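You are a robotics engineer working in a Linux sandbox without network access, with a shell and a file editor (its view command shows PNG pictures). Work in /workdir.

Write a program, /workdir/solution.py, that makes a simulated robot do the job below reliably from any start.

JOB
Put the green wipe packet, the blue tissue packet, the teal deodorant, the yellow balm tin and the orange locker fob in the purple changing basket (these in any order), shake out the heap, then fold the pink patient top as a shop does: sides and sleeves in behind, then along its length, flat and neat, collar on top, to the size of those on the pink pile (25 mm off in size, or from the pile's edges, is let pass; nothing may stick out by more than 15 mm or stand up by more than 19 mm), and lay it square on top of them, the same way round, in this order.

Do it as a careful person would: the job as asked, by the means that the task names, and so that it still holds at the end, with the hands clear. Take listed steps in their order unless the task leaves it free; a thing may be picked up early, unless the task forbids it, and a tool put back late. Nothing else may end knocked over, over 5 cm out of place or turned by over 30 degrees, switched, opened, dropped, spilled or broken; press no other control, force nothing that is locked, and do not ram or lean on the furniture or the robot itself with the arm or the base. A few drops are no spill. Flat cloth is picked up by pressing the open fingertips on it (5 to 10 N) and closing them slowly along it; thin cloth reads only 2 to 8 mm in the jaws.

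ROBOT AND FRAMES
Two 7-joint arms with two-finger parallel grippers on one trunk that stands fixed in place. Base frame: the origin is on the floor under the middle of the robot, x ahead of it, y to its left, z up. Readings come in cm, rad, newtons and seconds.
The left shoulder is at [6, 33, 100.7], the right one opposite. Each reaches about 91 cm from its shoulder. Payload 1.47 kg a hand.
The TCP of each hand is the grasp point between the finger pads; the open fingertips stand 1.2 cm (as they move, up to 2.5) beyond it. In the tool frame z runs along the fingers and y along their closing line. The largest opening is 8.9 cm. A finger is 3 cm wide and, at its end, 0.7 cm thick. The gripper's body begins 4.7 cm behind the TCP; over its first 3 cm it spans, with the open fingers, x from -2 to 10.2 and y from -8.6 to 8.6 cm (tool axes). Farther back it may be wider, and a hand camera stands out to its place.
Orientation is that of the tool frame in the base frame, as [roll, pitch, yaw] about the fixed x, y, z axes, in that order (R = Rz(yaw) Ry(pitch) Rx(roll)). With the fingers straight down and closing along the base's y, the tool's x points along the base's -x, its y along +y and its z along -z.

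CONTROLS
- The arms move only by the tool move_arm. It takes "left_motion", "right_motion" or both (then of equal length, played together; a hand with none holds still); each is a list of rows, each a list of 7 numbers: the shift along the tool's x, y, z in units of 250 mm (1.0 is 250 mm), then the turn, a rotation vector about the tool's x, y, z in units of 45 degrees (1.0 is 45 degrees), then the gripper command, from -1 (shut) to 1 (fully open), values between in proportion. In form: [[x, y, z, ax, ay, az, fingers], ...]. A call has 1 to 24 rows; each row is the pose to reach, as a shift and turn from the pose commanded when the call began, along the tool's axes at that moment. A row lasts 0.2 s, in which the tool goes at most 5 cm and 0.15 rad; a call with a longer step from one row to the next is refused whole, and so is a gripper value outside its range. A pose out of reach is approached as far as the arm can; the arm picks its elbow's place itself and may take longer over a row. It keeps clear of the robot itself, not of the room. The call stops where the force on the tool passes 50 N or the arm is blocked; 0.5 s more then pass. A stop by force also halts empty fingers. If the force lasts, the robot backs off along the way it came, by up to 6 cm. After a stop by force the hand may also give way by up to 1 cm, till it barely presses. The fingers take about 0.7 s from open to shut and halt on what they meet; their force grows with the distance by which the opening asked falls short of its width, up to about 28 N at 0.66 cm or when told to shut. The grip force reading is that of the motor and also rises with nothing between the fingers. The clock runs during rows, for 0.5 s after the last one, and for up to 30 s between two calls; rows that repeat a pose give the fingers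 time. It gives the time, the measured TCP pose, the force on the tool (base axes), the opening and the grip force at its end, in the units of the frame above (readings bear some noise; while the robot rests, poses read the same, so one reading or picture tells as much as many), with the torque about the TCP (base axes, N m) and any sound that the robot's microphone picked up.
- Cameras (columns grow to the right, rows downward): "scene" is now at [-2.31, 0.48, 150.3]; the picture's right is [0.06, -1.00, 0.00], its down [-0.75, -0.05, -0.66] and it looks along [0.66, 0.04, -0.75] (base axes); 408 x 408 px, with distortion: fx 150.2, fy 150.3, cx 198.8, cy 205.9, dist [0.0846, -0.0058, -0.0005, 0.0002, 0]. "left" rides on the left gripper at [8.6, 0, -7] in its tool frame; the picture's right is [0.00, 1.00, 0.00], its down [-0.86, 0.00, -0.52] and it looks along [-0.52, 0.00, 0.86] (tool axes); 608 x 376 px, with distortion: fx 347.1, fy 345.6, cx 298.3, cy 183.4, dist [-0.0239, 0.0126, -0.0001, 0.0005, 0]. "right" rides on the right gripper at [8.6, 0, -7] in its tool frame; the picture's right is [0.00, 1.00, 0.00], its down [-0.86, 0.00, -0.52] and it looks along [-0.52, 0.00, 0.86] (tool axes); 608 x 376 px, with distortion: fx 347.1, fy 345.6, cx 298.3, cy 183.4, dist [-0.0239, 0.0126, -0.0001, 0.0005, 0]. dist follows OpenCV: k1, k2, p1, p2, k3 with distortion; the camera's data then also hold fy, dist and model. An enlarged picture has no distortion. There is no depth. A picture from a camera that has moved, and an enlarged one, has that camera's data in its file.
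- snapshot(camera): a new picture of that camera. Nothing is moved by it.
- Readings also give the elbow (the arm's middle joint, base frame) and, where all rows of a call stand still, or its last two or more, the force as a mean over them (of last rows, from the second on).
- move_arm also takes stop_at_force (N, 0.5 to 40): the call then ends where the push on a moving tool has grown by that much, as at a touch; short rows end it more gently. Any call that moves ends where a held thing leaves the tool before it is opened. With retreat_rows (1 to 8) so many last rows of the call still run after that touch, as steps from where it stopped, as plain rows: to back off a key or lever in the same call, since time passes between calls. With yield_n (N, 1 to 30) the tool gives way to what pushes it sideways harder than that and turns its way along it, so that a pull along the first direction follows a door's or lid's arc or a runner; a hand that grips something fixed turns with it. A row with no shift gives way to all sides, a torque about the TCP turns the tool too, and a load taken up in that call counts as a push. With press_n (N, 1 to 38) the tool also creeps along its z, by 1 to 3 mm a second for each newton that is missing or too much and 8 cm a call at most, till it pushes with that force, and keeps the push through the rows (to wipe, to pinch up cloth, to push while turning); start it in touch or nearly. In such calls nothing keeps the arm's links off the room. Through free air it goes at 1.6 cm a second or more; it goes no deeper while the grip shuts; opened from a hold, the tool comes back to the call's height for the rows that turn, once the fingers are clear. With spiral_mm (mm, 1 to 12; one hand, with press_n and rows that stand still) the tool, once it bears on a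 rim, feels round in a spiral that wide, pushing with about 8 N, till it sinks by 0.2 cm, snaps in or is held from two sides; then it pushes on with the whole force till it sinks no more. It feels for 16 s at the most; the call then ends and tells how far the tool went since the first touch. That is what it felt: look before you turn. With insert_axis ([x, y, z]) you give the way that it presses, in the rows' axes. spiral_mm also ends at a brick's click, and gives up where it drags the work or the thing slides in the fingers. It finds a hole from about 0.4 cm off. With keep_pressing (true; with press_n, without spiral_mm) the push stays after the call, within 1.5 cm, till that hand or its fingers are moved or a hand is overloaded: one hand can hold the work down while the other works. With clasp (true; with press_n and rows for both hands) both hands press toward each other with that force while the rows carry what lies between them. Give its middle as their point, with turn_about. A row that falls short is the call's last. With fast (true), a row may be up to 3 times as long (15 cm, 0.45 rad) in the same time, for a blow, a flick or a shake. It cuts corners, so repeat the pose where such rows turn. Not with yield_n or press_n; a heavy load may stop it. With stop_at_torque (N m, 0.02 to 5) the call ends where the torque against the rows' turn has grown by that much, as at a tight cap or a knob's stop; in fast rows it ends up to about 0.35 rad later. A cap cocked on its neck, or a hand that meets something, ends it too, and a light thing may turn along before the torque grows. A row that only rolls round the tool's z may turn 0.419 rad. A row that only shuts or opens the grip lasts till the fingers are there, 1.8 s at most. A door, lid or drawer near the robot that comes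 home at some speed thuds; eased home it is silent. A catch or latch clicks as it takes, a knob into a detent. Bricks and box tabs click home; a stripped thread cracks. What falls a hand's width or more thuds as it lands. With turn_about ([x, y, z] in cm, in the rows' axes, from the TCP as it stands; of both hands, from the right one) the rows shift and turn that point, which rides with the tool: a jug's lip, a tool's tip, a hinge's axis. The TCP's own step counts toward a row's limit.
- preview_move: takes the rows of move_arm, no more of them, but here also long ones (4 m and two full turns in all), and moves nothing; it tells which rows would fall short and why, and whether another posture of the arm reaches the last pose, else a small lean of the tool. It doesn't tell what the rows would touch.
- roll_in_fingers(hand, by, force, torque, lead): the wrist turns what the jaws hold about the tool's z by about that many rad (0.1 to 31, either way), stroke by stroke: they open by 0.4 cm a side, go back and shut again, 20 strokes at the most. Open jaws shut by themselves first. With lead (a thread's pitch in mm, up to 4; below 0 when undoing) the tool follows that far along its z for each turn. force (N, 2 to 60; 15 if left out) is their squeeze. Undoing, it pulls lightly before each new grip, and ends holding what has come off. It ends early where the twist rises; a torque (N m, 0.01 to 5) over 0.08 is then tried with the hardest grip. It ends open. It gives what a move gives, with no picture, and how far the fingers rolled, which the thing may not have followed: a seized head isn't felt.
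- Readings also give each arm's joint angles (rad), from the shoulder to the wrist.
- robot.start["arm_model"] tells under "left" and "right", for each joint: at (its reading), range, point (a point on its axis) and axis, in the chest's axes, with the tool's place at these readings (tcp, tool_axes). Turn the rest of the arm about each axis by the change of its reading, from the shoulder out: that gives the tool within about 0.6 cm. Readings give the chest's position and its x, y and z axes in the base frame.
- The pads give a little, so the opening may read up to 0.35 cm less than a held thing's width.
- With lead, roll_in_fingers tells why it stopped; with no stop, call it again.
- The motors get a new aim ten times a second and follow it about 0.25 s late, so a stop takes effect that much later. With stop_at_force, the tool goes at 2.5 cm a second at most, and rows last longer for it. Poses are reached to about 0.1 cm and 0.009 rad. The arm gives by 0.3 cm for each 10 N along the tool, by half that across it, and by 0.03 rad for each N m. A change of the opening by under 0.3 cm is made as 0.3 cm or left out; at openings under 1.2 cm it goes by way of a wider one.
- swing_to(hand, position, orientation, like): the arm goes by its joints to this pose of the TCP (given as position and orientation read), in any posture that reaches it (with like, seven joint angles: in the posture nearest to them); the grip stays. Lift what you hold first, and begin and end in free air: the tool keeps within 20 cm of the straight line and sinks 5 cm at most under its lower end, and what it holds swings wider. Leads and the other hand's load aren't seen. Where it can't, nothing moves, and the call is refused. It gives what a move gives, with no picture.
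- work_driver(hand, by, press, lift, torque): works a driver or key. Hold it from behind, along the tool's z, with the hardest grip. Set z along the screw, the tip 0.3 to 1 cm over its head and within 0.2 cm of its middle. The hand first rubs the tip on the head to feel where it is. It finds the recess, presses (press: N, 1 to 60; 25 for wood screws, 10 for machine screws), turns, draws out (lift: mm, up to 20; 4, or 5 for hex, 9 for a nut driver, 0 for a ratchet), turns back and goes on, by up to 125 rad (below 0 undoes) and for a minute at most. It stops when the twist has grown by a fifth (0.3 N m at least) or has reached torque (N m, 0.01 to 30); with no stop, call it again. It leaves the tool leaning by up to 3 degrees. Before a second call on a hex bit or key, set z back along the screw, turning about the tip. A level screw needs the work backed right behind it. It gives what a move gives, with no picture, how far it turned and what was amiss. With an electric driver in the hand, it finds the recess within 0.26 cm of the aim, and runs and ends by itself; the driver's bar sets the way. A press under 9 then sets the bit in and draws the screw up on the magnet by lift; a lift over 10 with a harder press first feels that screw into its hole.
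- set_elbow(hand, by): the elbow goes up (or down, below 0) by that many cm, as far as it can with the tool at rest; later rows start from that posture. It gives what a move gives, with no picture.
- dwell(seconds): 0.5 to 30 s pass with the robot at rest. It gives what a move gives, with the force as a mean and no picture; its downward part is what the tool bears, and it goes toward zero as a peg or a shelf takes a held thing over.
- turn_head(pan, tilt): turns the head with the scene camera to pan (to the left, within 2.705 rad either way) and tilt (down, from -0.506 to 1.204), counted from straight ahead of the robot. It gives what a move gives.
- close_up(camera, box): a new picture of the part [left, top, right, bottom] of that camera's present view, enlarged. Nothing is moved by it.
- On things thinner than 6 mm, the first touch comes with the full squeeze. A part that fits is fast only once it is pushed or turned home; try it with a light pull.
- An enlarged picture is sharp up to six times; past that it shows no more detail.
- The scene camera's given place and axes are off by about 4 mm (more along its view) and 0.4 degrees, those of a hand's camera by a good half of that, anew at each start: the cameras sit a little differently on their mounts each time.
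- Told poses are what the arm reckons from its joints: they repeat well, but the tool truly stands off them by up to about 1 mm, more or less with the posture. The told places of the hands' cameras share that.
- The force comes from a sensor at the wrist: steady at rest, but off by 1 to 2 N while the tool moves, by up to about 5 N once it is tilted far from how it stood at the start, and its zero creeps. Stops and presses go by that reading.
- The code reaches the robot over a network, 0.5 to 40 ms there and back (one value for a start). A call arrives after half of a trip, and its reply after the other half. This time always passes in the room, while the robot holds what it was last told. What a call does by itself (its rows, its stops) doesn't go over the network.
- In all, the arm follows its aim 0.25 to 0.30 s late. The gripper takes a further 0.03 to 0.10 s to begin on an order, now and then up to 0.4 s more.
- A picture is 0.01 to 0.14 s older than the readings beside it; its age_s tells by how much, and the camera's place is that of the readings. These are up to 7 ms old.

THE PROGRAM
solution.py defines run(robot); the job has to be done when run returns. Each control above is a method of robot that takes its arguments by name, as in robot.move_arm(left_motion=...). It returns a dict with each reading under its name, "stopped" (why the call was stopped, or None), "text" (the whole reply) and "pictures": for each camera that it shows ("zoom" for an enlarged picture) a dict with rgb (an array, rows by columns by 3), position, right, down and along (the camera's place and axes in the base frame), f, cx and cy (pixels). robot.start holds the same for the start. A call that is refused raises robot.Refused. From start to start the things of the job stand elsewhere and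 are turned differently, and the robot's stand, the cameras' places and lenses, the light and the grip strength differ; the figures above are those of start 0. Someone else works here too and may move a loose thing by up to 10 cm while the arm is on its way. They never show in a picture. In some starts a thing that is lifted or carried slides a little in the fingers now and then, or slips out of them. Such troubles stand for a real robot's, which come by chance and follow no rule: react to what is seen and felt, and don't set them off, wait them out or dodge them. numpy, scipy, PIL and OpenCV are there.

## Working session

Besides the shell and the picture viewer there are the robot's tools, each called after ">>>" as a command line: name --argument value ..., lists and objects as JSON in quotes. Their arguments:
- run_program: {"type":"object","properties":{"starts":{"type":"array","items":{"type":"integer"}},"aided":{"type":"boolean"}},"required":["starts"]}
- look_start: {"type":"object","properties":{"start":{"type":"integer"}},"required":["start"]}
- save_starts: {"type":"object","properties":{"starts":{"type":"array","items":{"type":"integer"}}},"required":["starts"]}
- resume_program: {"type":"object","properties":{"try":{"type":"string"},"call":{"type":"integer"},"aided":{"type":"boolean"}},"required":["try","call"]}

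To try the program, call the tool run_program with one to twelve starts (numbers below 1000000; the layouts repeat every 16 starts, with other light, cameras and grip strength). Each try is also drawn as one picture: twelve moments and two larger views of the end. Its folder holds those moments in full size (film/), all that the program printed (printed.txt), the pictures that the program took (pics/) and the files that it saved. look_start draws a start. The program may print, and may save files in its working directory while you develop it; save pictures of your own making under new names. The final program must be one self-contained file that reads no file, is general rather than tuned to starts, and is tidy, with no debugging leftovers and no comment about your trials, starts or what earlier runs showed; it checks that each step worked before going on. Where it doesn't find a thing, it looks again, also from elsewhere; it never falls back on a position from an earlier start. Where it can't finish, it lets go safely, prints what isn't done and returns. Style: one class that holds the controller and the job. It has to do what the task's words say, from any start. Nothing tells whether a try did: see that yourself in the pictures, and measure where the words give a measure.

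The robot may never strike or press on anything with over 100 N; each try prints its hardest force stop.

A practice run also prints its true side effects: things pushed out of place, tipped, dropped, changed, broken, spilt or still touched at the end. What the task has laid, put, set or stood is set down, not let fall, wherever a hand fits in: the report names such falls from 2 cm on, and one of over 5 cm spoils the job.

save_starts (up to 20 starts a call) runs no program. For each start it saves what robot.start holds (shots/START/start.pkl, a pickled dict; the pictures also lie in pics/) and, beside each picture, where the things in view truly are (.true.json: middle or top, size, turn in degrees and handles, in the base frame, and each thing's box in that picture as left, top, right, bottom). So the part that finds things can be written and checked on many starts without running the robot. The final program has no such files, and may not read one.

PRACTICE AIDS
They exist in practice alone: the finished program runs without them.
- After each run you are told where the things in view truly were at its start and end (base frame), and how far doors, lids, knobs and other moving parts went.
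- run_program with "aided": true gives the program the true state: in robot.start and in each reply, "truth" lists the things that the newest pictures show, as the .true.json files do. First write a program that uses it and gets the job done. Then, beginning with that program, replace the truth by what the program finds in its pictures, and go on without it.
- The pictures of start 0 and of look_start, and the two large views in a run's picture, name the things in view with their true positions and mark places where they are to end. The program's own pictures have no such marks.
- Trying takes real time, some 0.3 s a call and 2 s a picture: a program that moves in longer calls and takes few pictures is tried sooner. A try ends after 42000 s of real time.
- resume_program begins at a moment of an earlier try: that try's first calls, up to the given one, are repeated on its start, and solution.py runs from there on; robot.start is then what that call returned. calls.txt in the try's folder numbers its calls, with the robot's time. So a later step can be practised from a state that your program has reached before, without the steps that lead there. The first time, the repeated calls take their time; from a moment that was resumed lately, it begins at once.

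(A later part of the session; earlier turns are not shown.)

```bash
cd /workdir; for s in 200 201 202 203; do echo "=========== $s"; grep -v '^#' runs/016_start$s/log.txt | grep -v '^locate\|^pick\|^head\|^stretch' | sed 's/ STATE.*//' | cut -c1-170; done
```

```text
=========== 200
Starting over: the top is not where it should be.
Starting over: the top is not where it should be.
Starting over: the top is not where it should be.
=========== 201
tip [76. 12.] [72.2 21. ] [73.8 20. ]
pinch left [73.8 20. ] 1.15
== hang after call 82 t 109.0
length left 37.5
== hand_over after call 86 t 117.1
tip [68.9  2. ] [68.2 -7.4] [69.4 -5.9]
pinch right [69.4 -5.9] 0.68
== hang after call 91 t 134.4
Starting over: the top is not in the fingers.
tip [76. 12.] [67.6 20.8] [68.9 19.7]
pinch left [68.9 19.7] 0.19
== hang after call 100 t 156.4
length left 53.5
== hand_over after call 104 t 165.6
tip [68.9  2. ] [ 66.5 -11. ] [68.1 -9.9]
pinch right [68.1 -9.9] 0.59
== hang after call 109 t 182.7
length right 78.0
== hand_over after call 114 t 193.9
tip [68.6  9.9] [67.  12.1] [68.7 11. ]
pinch left [68.7 11. ] 0.43
== hold_up after call 119 t 211.6
outline 69.0 [ 6 10 18 23 26 29 31 32 34 35 36 36 37 38 38 28 14  9  6  2  0]
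== take_next_corner after call 128 t 225.2
next corner left 20.70134574614697 38.0 [70  6]
tip [70  6] [67.8  7.8] [69.6  6.8]
pinch right [69.6  6.8] 0.59
== hold_up after call 137 t 251.2
outline 39.5 [45 47 50 51 53 54 57 58 60 60 59 54 46 40 36 30 28 29 30  1  0]
Starting over: the hem's corners were not found.
== hang after call 143 t 260.5
length left 74.0
== hand_over after call 148 t 271.5
tip [68.9  2. ] [73.3 -6.4] [74.9 -5.3]
pinch right [74.9 -5.3] 0.4
== hang after call 153 t 284.1
length right 79.0
== hand_over after call 158 t 295.6
tip [68.6  9.9] [66.8 19.9] [67.9 18.2]
pinch left [67.9 18.2] 0.4
== hold_up after call 163 t 314.5
outline 71.8 [ 5 12 18 23 27 31 34 35 36 38 38 38 40 40 40 22 20 17 14 11  8]
== take_next_corner after call 173 t 329.4
next corner left 21.531345382699072 39.5 [70  6]
tip [70  6] [66.8  7. ] [68.5  5.9]
pinch right [68.5  5.9] 0.71
== hold_up after call 182 t 358.2
outline 41.9 [44 47 50 53 58 61 64 64 60 56 46 45 44 44 42 42 41 37  4  2  4]
== take_next_corner after call 189 t 368.1
next corner left 27.21774793502839 63.68937550105012 [70  6]
tip [70  6] [80.   7.4] [81.3  6.3]
pinch right [81.3  6.3] 0.71
== hold_up after call 197 t 395.5
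Starting over: the top is not in the fingers.
=========== 202
tip [76. 12.] [71.8 29.2] [73.4 28.9]
pinch left [73.4 28.9] 1.29
== hang after call 90 t 125.2
length left 32.5
== hand_over after call 94 t 133.4
tip [68.9 10.4] [66.2  5.4] [67.5  6.4]
pinch right [67.5  6.4] 0.8
== hang after call 99 t 152.6
length right 69.5
== hand_over after call 104 t 163.6
tip [68.6  9.9] [71.2 15.1] [72.5 13.6]
pinch left [72.5 13.6] 0.63
== hold_up after call 109 t 180.9
outline 64.6 [ 3  9 13 30 29 30 30 30 32 30 30 30 29 26 25 24 20 16 12  8  0]
== take_next_corner after call 116 t 193.6
next corner right 9.694553022616269 29.5 [70.   6.6]
tip [70.   6.6] [69.1 -6. ] [70.8 -4.5]
pinch left [70.8 -4.5] 0.77
== hold_up after call 124 t 223.9
Starting over: the top is not in the fingers.
== hang after call 126 t 229.3
length left 71.0
== hand_over after call 130 t 240.3
tip [68.9 10.4] [68.4  8.2] [70.4  9. ]
pinch right [70.4  9. ] 1.01
== hang after call 135 t 253.6
length right 50.5
== hand_over after call 140 t 264.2
tip [68.6  9.9] [71.9 21.5] [73.  20.2]
pinch left [73.  20.2] 0.8
== hang after call 145 t 278.7
length left 63.0
== hand_over after call 150 t 289.9
tip [68.9 10.4] [69.8  8.4] [71.2  9.3]
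pinch right [71.2  9.3] 0.84
== hold_up after call 155 t 308.9
outline 59.1 [ 6  9 14 18 21 24 26 28 29 26 24 22 19 15 14 14 15 13 11  9  6]
== take_next_corner after call 161 t 319.6
next corner left 2.956640255166655 9.0 [70  6]
tip [70  6] [79.5 14.8] [80.8 14.7]
pinch right [80.8 14.7] 2.62
== hold_up after call 170 t 339.2
Starting over: the top is not in the fingers.
== hang after call 172 t 344.5
length left 66.0
== hand_over after call 176 t 355.4
tip [68.9 10.4] [68.1  6.7] [69.8  7.8]
pinch right [69.8  7.8] 0.49
== hang after call 181 t 374.0
length right 67.0
== hand_over after call 186 t 384.9
tip [68.6  9.9] [67.8 13.2] [69.5 12.4]
pinch left [69.5 12.4] 1.01
== hold_up after call 191 t 396.5
outline 62.1 [ 4  7 10 12 15 18 21 23 26 25 25 24 22 20 18 15 13 10  8  2  0]
== take_next_corner after call 197 t 409.0
next corner left 6.2097026203938945 8.5 [70  6]
tip [70  6] [77.8 15.2] [79.2 14.5]
pinch right [79.2 14.5] 0.35
== hold_up after call 206 t 431.7
outline 33.1 [43 58 58 58 58 57 57 56 56 56 55 54 54 53 52 51 50 49 48 47 39]
== lay_out after call 211 t 440.1
=========== 203
tip [76. 12.] [72.1 26.1] [73.7 25. ]
pinch left [73.7 25. ] 0.99
== hang after call 92 t 124.0
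length left 33.5
== hand_over after call 96 t 132.2
tip [68.9  7.9] [64.1  2.9] [65.9  4.1]
pinch right [65.9  4.1] 0.63
== hang after call 101 t 151.6
length right 73.0
== hand_over after call 106 t 163.2
tip [68.6  9.9] [73.9 12.3] [75.4 11. ]
pinch left [75.4 11. ] 0.6
== hold_up after call 111 t 180.1
outline 67.0 [ 4  8 12 16 19 39 38 38 38 37 36 36 35 34 33 30 26 22 16  9  2]
== take_next_corner after call 119 t 193.0
next corner right 16.75820670520687 39.0 [70.   4.1]
tip [70.   4.1] [64.8  3.5] [66.7  4.4]
pinch left [66.7  4.4] 0.69
== hold_up after call 127 t 217.3
outline 39.0 [ 3  5 16 30 39 40 42 45 52 56 59 60 59 58 57 56 54 53 50 46 42]
== take_next_corner after call 133 t 230.4
next corner right 19.52052837536391 59.019598145251024 [70.   4.1]
tip [70.   4.1] [72.9  6.9] [74.1  7.9]
pinch left [74.1  7.9] 0.6
== hold_up after call 142 t 256.7
outline 58.6 [ 3  4  6 12 30 36 36 37 37 38 37 37 37 36 36 34 31 28 25 22 18]
== take_next_corner after call 156 t 275.5
next corner right 14.643442414055766 36.0 [70.   4.1]
tip [70.   4.1] [68.1 -0.6] [69.9  0.2]
pinch left [69.9  0.2] 0.63
== hold_up after call 164 t 300.5
outline 37.1 [ 4  2  3  3  4 12 21 29 39 46 48 47 46 45 44 43 42 41 40 39 27]
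Starting over: the hem's corners were not found.
== hang after call 169 t 310.7
length left 67.0
== hand_over after call 174 t 322.6
tip [68.9  7.9] [67.8  5.5] [69.7  5.9]
pinch right [69.7  5.9] 0.81
== hang after call 179 t 335.2
length right 49.5
== hand_over after call 184 t 347.5
tip [68.6  9.9] [70.1 23.3] [71.7 22.3]
pinch left [71.7 22.3] 0.75
== hang after call 189 t 364.1
length left 72.0
== hand_over after call 194 t 375.1
tip [68.9  7.9] [71.1  4.2] [72.8  5.5]
pinch right [72.8  5.5] 0.48
== hold_up after call 199 t 388.1
outline 69.1 [ 0  4  6 10 13 34 35 35 35 35 34 34 33 32 31 27 26 24 20 15  8]
== take_next_corner after call 208 t 401.2
next corner right 17.26653947269898 34.5 [70.   4.1]
tip [70.   4.1] [64.4  3.1] [66.1  4.2]
pinch left [66.1  4.2] 0.6
== hold_up after call 216 t 426.2
outline 45.7 [35 33 38 41 43 44 44 44 44 44 53 55 57 56 54 53 53 52 50 48 41]
== take_next_corner after call 225 t 440.0
next corner right 6.856117809077927 41.355879443575304 [70.   4.1]
tip [70.   4.1] [69.4 -8.3] [70.7 -6.6]
pinch left [70.7 -6.6] 0.57
== hold_up after call 233 t 463.6
outline 36.7 [54 59 61 59 57 56 57 57 58 60 60 61 61 61 60 60 60 59 58 57 57]
== lay_out after call 238 t 474.8
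laid out 95.99999999999986 1438.08
laid out 92.39999999999986 1407.84
laid out 89.99999999999987 1255.04
Starting over: the top does not lie flat.
== hang after call 250 t 512.0
length left 73.5
== hand_over after call 255 t 523.8
LATE
```

```bash
cd /workdir; for s in 204 205 206 207; do echo "=========== $s"; grep -v '^#' runs/016_start$s/log.txt | grep -v '^locate\|^pick\|^head\|^stretch\|^tip\|hand_over' | sed 's/ STATE.*//; s/ after call / #/' | cut -c1-170; done
```

```text
=========== 204
pinch left [73.8 20.3] 1.11
== hang #82 t 115.9
length left 37.5
pinch right [72.2 -4.8] 0.67
== hang #91 t 143.7
length right 69.0
pinch left [70.2 12.6] 0.67
== hold_up #101 t 170.2
outline 64.2 [ 2  4  4 44 44 44 44 44 44 44 44 44 44 44 44 45 41 19  6  6  2]
== take_next_corner #108 t 183.1
next corner right 9.625115333611557 44.0 [70.   0.7]
pinch left [69.5  1.2] 0.52
== hold_up #116 t 202.3
outline 39.0 [ 0  2  6 20 33 42 53 56 53 50 49 43 43 44 44 44 44 44 43 39 38]
== take_next_corner #122 t 213.1
next corner left 3.9001294496705348 43.301725084503914 [70  6]
pinch right [66.1 15.3] 0.63
== hold_up #131 t 239.9
outline 36.7 [51 52 53 54 54 55 56 56 57 58 58 58 58 57 57 57 57 57 57 55 53]
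== lay_out #136 t 248.7
laid out 107.19999999999982 2106.08
== take_side #140 t 255.8
pinch right [52. -3.] 0.67
collar [80.2 20.5] 6.0 0.44612148 17.836972268858762 [79.6  4. ]
pinch left [77.4  4. ] 0.41
== turn_side #157 t 292.0
outline 55.8 [28 28 28 28 27 38 39 39 39 39 39 39 38 44 46 47 48 50 47 42 34]
== turn_over #165 t 305.2
turn over {'left': array([43. , 34.5]), 'right': array([ 43. , -21.3])} [68.1 29.6]
pinch left [68.1 29.6] 0.48
pinch right [ 68.1 -26.2] 0.0
pinch right [ 68.1 -24.7] 0.22
outline 60.2 [ 0 25 26 38 39 39 39 39 41 43 44 52 54 54 54 54 54 53 47 42 37]
== fold_sides #191 t 362.2
== take_crease #197 t 375.0
strip 31.25494704563481 [[55.6 55.8 55.8 56.1 56.4]
 [80.4 80.4 80.6 81.4 81.2]] (array([58.8, 22.5]), np.int64(108), np.float32(0.5316514))
pinch right [77.6 -5. ] 0.41
pinch left [57.8 -5. ] 5.96
pinch left [58.8 -5. ] 5.96
pinch left [59.8 -5. ] 5.96
Starting over: the top could not be pinched.
== hang #214 t 409.8
length right 14.0
pinch left [65.6  5.2] 1.0
== hang #223 t 426.0
length left 54.0
pinch right [69.4  3. ] 0.78
== hang #233 t 451.6
length right 62.5
pinch left [73.2 20.3] 0.37
== hold_up #243 t 480.8
outline 63.1 [ 3 10 10 11 12 12 12 14 14 14 21 25 26 24 26 28 28 25 19 11  5]
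== take_next_corner #251 t 494.8
next corner left 12.617117690037414 28.031645871119615 [70  6]
pinch right [68.9 16.1] 0.41
== hold_up #260 t 520.5
LATE
=========== 205
pinch left [73.5 20. ] 1.32
== hang #82 t 108.5
length left 35.0
pinch right [65.6  4.6] 0.72
== hang #91 t 136.9
length right 78.5
pinch left [72. 15.] 0.44
== hold_up #101 t 164.6
outline 69.3 [ 6  8 12 15 19 36 40 40 39 38 38 37 36 35 34 28 24 20 13  6  0]
== take_next_corner #110 t 178.4
next corner right 20.80092658022182 40.0 [70.  -1.1]
pinch left [68.6 -2. ] 0.52
== hold_up #118 t 197.8
outline 41.8 [ 4  5 17 33 43 45 46 49 56 59 62 62 62 61 60 58 55 51 49 45 42]
== take_next_corner #125 t 212.1
next corner right 20.88980355783883 61.8893613329442 [70.  -1.1]
pinch left [75.4  1.4] 5.96
pinch left [76.   2.2] 5.96
pinch left [76.8  2.9] 5.96
Starting over: the top could not be pinched.
== hang #145 t 249.1
length right 73.0
pinch left [71.7 -0.4] 5.96
pinch left [72.9 -0.5] 5.96
pinch left [74.  -0.8] 5.96
Starting over: the top could not be pinched.
== hang #165 t 280.9
length right 74.0
pinch left [71.5  1.3] 5.96
pinch left [72.3  0.4] 5.96
pinch left [73.3 -0.2] 5.96
Starting over: the top could not be pinched.
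=========== 206
pinch left [74.  26.7] 0.0
pinch left [75.2 26.1] 0.53
== hang #93 t 140.8
length left 49.0
pinch right [70.4 10.3] 0.44
== hang #102 t 170.8
length right 67.0
pinch left [75.1 20.8] 0.79
== hold_up #112 t 193.4
outline 61.6 [ 6 10 14 17 21 26 26 28 30 30 31 32 32 33 33 34 34 34 34 34  6]
== take_next_corner #118 t 203.6
next corner right 15.391756822747197 25.891717313099576 [70. 10.]
pinch left [73.7  1.3] 0.64
== hold_up #126 t 229.9
Starting over: the top is not in the fingers.
== hang #128 t 235.3
length left 73.5
pinch right [75.4 16.6] 0.35
== hang #137 t 264.1
length right 65.0
pinch left [65.2 21.4] 0.73
== hold_up #147 t 288.1
outline 61.1 [ 5 10 14 18 23 26 30 35 37 33 30 27 27 29 27 26 24 22 19 17 16]
== take_next_corner #153 t 299.1
next corner right 21.398543119725176 34.79697491264768 [70. 10.]
pinch left [71.1  8.2] 0.4
== hold_up #161 t 316.5
outline 36.1 [45 48 53 53 54 55 56 58 61 63 61 60 58 57 54 52 53 54 55 56 56]
== lay_out #166 t 325.3
=========== 207
pinch left [74.1 21.7] 0.36
== hang #93 t 126.5
length left 71.5
pinch right [71.1 -0.6] 0.72
== hang #102 t 152.5
Starting over: the top is not in the fingers.
pinch left [64.4 23.2] 0.68
== hang #111 t 179.1
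length left 67.5
pinch right [70.  -0.4] 0.64
== hang #120 t 204.6
length right 72.0
pinch left [75.4 18.5] 0.76
== hold_up #130 t 232.7
outline 66.6 [ 0  8 13 17 23 27 31 32 30 28 26 29 32 30 26 22 20 18 15 15 11]
== take_next_corner #138 t 244.8
next corner right 19.990535627015625 30.990512007891454 [70.   4.9]
pinch left [71.3 -1.4] 0.36
== hold_up #146 t 270.5
Starting over: the top is not in the fingers.
== hang #148 t 274.7
length left 72.0
pinch right [74.3  9. ] 0.64
== hang #157 t 302.7
length right 61.0
pinch left [73.3 17.7] 0.4
== hold_up #167 t 332.1
outline 57.0 [ 3 17 23 24 22 19 20 21 23 25 26 28 30 32 33 34 33 31 28 24 10]
Starting over: the hem's corners were not found.
```

```bash
cd /workdir; for s in 208 209 210 211; do echo "=========== $s"; grep -v '^#' runs/016_start$s/log.txt | grep -v '^locate\|^pick\|^head\|^stretch\|^tip\|hand_over' | sed 's/ STATE.*//; s/ after call / #/' | cut -c1-170; done
```

```text
=========== 208
pinch left [73.3 20. ] 0.97
== hang #82 t 116.9
length left 38.0
pinch right [67.7 -4.2] 0.65
== hang #91 t 144.0
length right 71.5
pinch left [71.5  6.9] 0.49
== hold_up #101 t 170.3
outline 66.7 [ 6  7 12 28 27 27 27 28 32 31 28 28 28 26 23 20 17 14 10  6  0]
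== take_next_corner #109 t 184.3
next corner right 10.000349447853615 28.5 [70.  -2.9]
pinch left [ 71.3 -13.9] 5.97
pinch left [ 72.4 -13.5] 0.68
== hold_up #122 t 218.3
outline 44.3 [ 4 31 44 46 47 48 48 48 48 48 49 49 50 59 62 64 62 61 60 57 54]
== take_next_corner #130 t 230.5
next corner right 4.430836693011977 44.36154458181516 [70.  -2.9]
pinch left [65.7 -7.3] 0.73
== hold_up #138 t 254.6
outline 36.7 [ 0  0 44 46 47 49 51 52 53 54 54 56 56 57 56 56 55 54 53 52 50]
== take_next_corner #143 t 263.8
next corner right 11.002550291827873 50.50231687272273 [70.  -2.9]
pinch left [ 73.8 -10.4] 0.68
== hold_up #151 t 288.0
outline 46.8 [ 3  5  6 40 43 44 46 47 48 48 54 58 61 63 64 64 62 60 58 56 54]
== take_next_corner #160 t 300.5
next corner right 30.403749762442654 62.90335322423259 [70.  -2.9]
pinch left [79.3 -4.8] 0.51
Starting over: the hem's corners were not found.
== hang #169 t 330.4
length left 69.0
pinch right [72.5 -6.9] 0.65
== hang #179 t 357.6
length right 79.0
pinch left [68.1 11.3] 0.57
== hold_up #189 t 387.1
outline 69.3 [ 6  4  9 13 17 21 42 42 42 42 40 39 38 38 37 35 31 27 23 16  7]
== take_next_corner #198 t 400.0
next corner right 20.780698527646557 41.8420672695905 [70.  -2.9]
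pinch left [71.1 -1.4] 0.59
== hold_up #206 t 423.4
outline 46.2 [24 24 32 35 38 39 41 43 50 55 59 60 59 57 56 53 51 49 47 45 42]
== take_next_corner #215 t 436.0
next corner right 23.12083666868662 58.62052812120456 [70.  -2.9]
pinch left [72.6  2.4] 0.43
== hold_up #224 t 457.8
outline 63.2 [ 0  3  7 12 16 21 41 41 40 40 40 39 38 38 37 36 32 28 25 20 13]
== take_next_corner #240 t 477.6
next corner right 18.952452379586482 41.04768312727727 [70.  -2.9]
pinch left [71.4 -1.9] 0.43
== hold_up #248 t 496.1
outline 43.8 [ 0  2  3  9 20 28 49 54 55 54 53 52 51 50 49 48 46 46 44 42 42]
Starting over: the hem's corners were not found.
== hang #256 t 508.5
length left 66.5
LATE
=========== 209
pinch left [73.7 26.7] 0.32
== hang #94 t 134.7
length left 77.0
pinch right [67.5  6.6] 0.64
== hang #103 t 160.6
length right 71.5
pinch left [72.6 11. ] 0.76
== hold_up #113 t 189.1
outline 69.1 [ 3  7 12 16 20 23 26 29 31 28 25 22 21 23 21 15 16 16 16 13  8]
== take_next_corner #122 t 201.4
next corner right 20.71986289886926 26.5 [70.   9.8]
pinch left [72.5  1.6] 0.36
== hold_up #130 t 226.8
Starting over: the top is not in the fingers.
== hang #132 t 231.1
length left 78.0
pinch right [68.6  9. ] 0.6
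== hang #141 t 260.0
length right 59.5
pinch left [73.3 22.2] 0.76
== hold_up #151 t 289.3
outline 57.9 [18 24 24 24 22 20 21 23 25 26 27 28 30 31 32 34 34 36 29 23 12]
== take_next_corner #158 t 300.9
next corner left 8.687802242538595 35.5 [70  6]
pinch right [63.6 11.7] 0.36
== hold_up #167 t 331.2
outline 36.5 [11 17 22 52 51 51 52 52 53 53 53 53 53 53 51 44 31 21  7  4  4]
Starting over: the hem's corners were not found.
== hang #172 t 339.5
length left 67.0
pinch right [72.8  7.3] 0.6
== hang #182 t 369.0
length right 64.0
pinch left [72.  22.3] 0.72
== hold_up #192 t 397.1
outline 64.6 [11 16 21 23 25 27 29 30 32 33 34 33 28 30 30 26 23 18 12  8  2]
== take_next_corner #200 t 409.5
next corner left 19.36956586919407 30.10902638171447 [70  6]
pinch right [68.  11.6] 0.32
== hold_up #209 t 434.1
outline 36.5 [54 57 58 58 57 57 58 58 60 60 60 60 59 54 45 29 17 10  4  2  0]
Starting over: the hem's corners were not found.
=========== 210
pinch left [73.2 24.8] 1.24
== hang #84 t 114.0
length left 37.5
pinch right [65.5  5.7] 0.81
== hang #93 t 142.0
length right 73.5
pinch left [74.1 19.9] 0.59
== hold_up #103 t 169.4
outline 71.5 [ 3  7 11 15 20 36 46 45 44 44 43 42 40 38 37 34 31 30 23 16  8]
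== take_next_corner #113 t 183.4
next corner right 21.450479166467822 46.5 [70.   3.3]
pinch left [68.4  3.5] 0.37
== hold_up #121 t 206.5
outline 44.4 [44 46 46 47 48 48 49 49 50 50 50 50 59 64 68 67 65 56 49 47 45]
== lay_out #129 t 220.5
laid out 79.99999999999991 1241.76
laid out 99.99999999999983 1842.4
laid out 82.39999999999989 1331.3600000000001
Starting over: the top does not lie flat.
== hang #141 t 255.5
length left 69.5
pinch right [69. -0.] 0.68
== hang #151 t 284.3
length right 69.5
pinch left [71.1 17.8] 0.71
== hold_up #161 t 312.4
outline 69.0 [ 0  3  7 11 15 19 25 38 40 40 40 38 37 36 34 32 30 25 21 19  7]
== take_next_corner #170 t 326.5
next corner right 24.162226590246906 38.32440123355175 [70.   3.3]
pinch left [70.2  5.7] 0.65
== hold_up #178 t 348.9
outline 44.2 [ 3 28 27 28 28 29 36 41 52 55 59 60 60 59 57 55 53 50 48 45 43]
Starting over: the hem's corners were not found.
== hang #186 t 361.5
length left 66.5
pinch right [70.7 -4.2] 0.78
== hang #196 t 388.0
length right 68.5
pinch left [74.2 18.6] 0.4
== hold_up #206 t 412.4
outline 66.8 [ 3  6 12 17 21 36 42 42 42 41 40 40 38 37 35 30 26 22 16  9  2]
== take_next_corner #214 t 423.6
next corner right 20.030480690286673 42.5 [70.   3.3]
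pinch left [72.6  3.8] 0.65
== hold_up #222 t 446.2
outline 41.8 [ 3  2 10 23 24 30 36 47 51 55 57 57 56 56 54 54 51 49 47 45 43]
Starting over: the hem's corners were not found.
=========== 211
pinch left [73.7 24.9] 0.93
== hang #84 t 105.2
length left 39.0
pinch right [67.2  2.5] 0.84
== hang #93 t 126.6
length right 60.0
pinch left [70.8 15.5] 0.67
== hold_up #103 t 152.4
outline 60.2 [ 5 10 12 15 18 20 22 24 27 29 30 27 24 20 15 12  8  4  4  4  5]
== take_next_corner #111 t 163.9
next corner left 30.084397506578682 29.5 [70  6]
pinch right [76.2 13.1] 0.32
== hold_up #119 t 189.2
outline 36.1 [48 51 50 49 43 43 44 44 44 44 44 49 54 62 62 62 61 57 38 38 32]
== take_next_corner #124 t 197.8
next corner right 1.803579357771806 51.0 [70.   5.1]
pinch left [68.4  1.9] 0.43
== hold_up #132 t 216.6
outline 39.5 [52 54 54 54 54 54 55 56 56 56 56 56 56 56 55 55 54 54 53 55 53]
== lay_out #138 t 227.7
laid out 94.79999999999986 1446.72
laid out 95.59999999999985 1518.56
laid out 94.39999999999986 1480.32
Starting over: the top does not lie flat.
== hang #150 t 262.3
length left 71.0
pinch right [70.   2.5] 0.29
== hang #160 t 291.6
length right 78.0
pinch left [66.  13.5] 0.41
== hold_up #170 t 320.8
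outline 71.4 [ 4 13 20 26 31 36 38 39 40 42 42 43 44 45 46 33 19 12  9  5  0]
== take_next_corner #180 t 334.0
next corner left 21.4215118680343 45.5 [70  6]
pinch right [70.4  3.6] 0.61
== hold_up #189 t 360.9
outline 48.8 [38 45 51 54 56 58 59 59 58 56 53 48 48 47 45 44 43 42 42 40 41]
== take_next_corner #199 t 376.0
next corner left 0.0 41.26864244502176 [70  6]
pinch right [65.6 15. ] 0.35
== hold_up #208 t 401.8
outline 36.1 [60 60 60 60 60 60 60 60 60 59 59 58 58 57 56 52 52 51 50 23  0]
== lay_out #213 t 410.4
laid out 110.3999999999998 1998.4
== take_side #217 t 417.3
pinch right [51.6 -0.6] 0.64
collar [86.  16.4] -15.0 0.5474528 16.88370373358685 [83.2  3.1]
pinch left [81.   3.1] 5.97
pinch left [79.5  3.1] 5.97
pinch left [78.   3.1] 5.97
Starting over: the top could not be pinched.
== hang #240 t 456.7
length right 26.0
pinch left [54.9 15.6] 0.23
== hang #249 t 471.8
length left 60.5
pinch right [69.8 10. ] 0.43
== hold_up #259 t 502.9
outline 53.9 [ 0  5  7 10 11 14 19 22 26 28 31 33 34 34 34 36 36 36 36 25  4]
Starting over: the hem's corners were not found.
```

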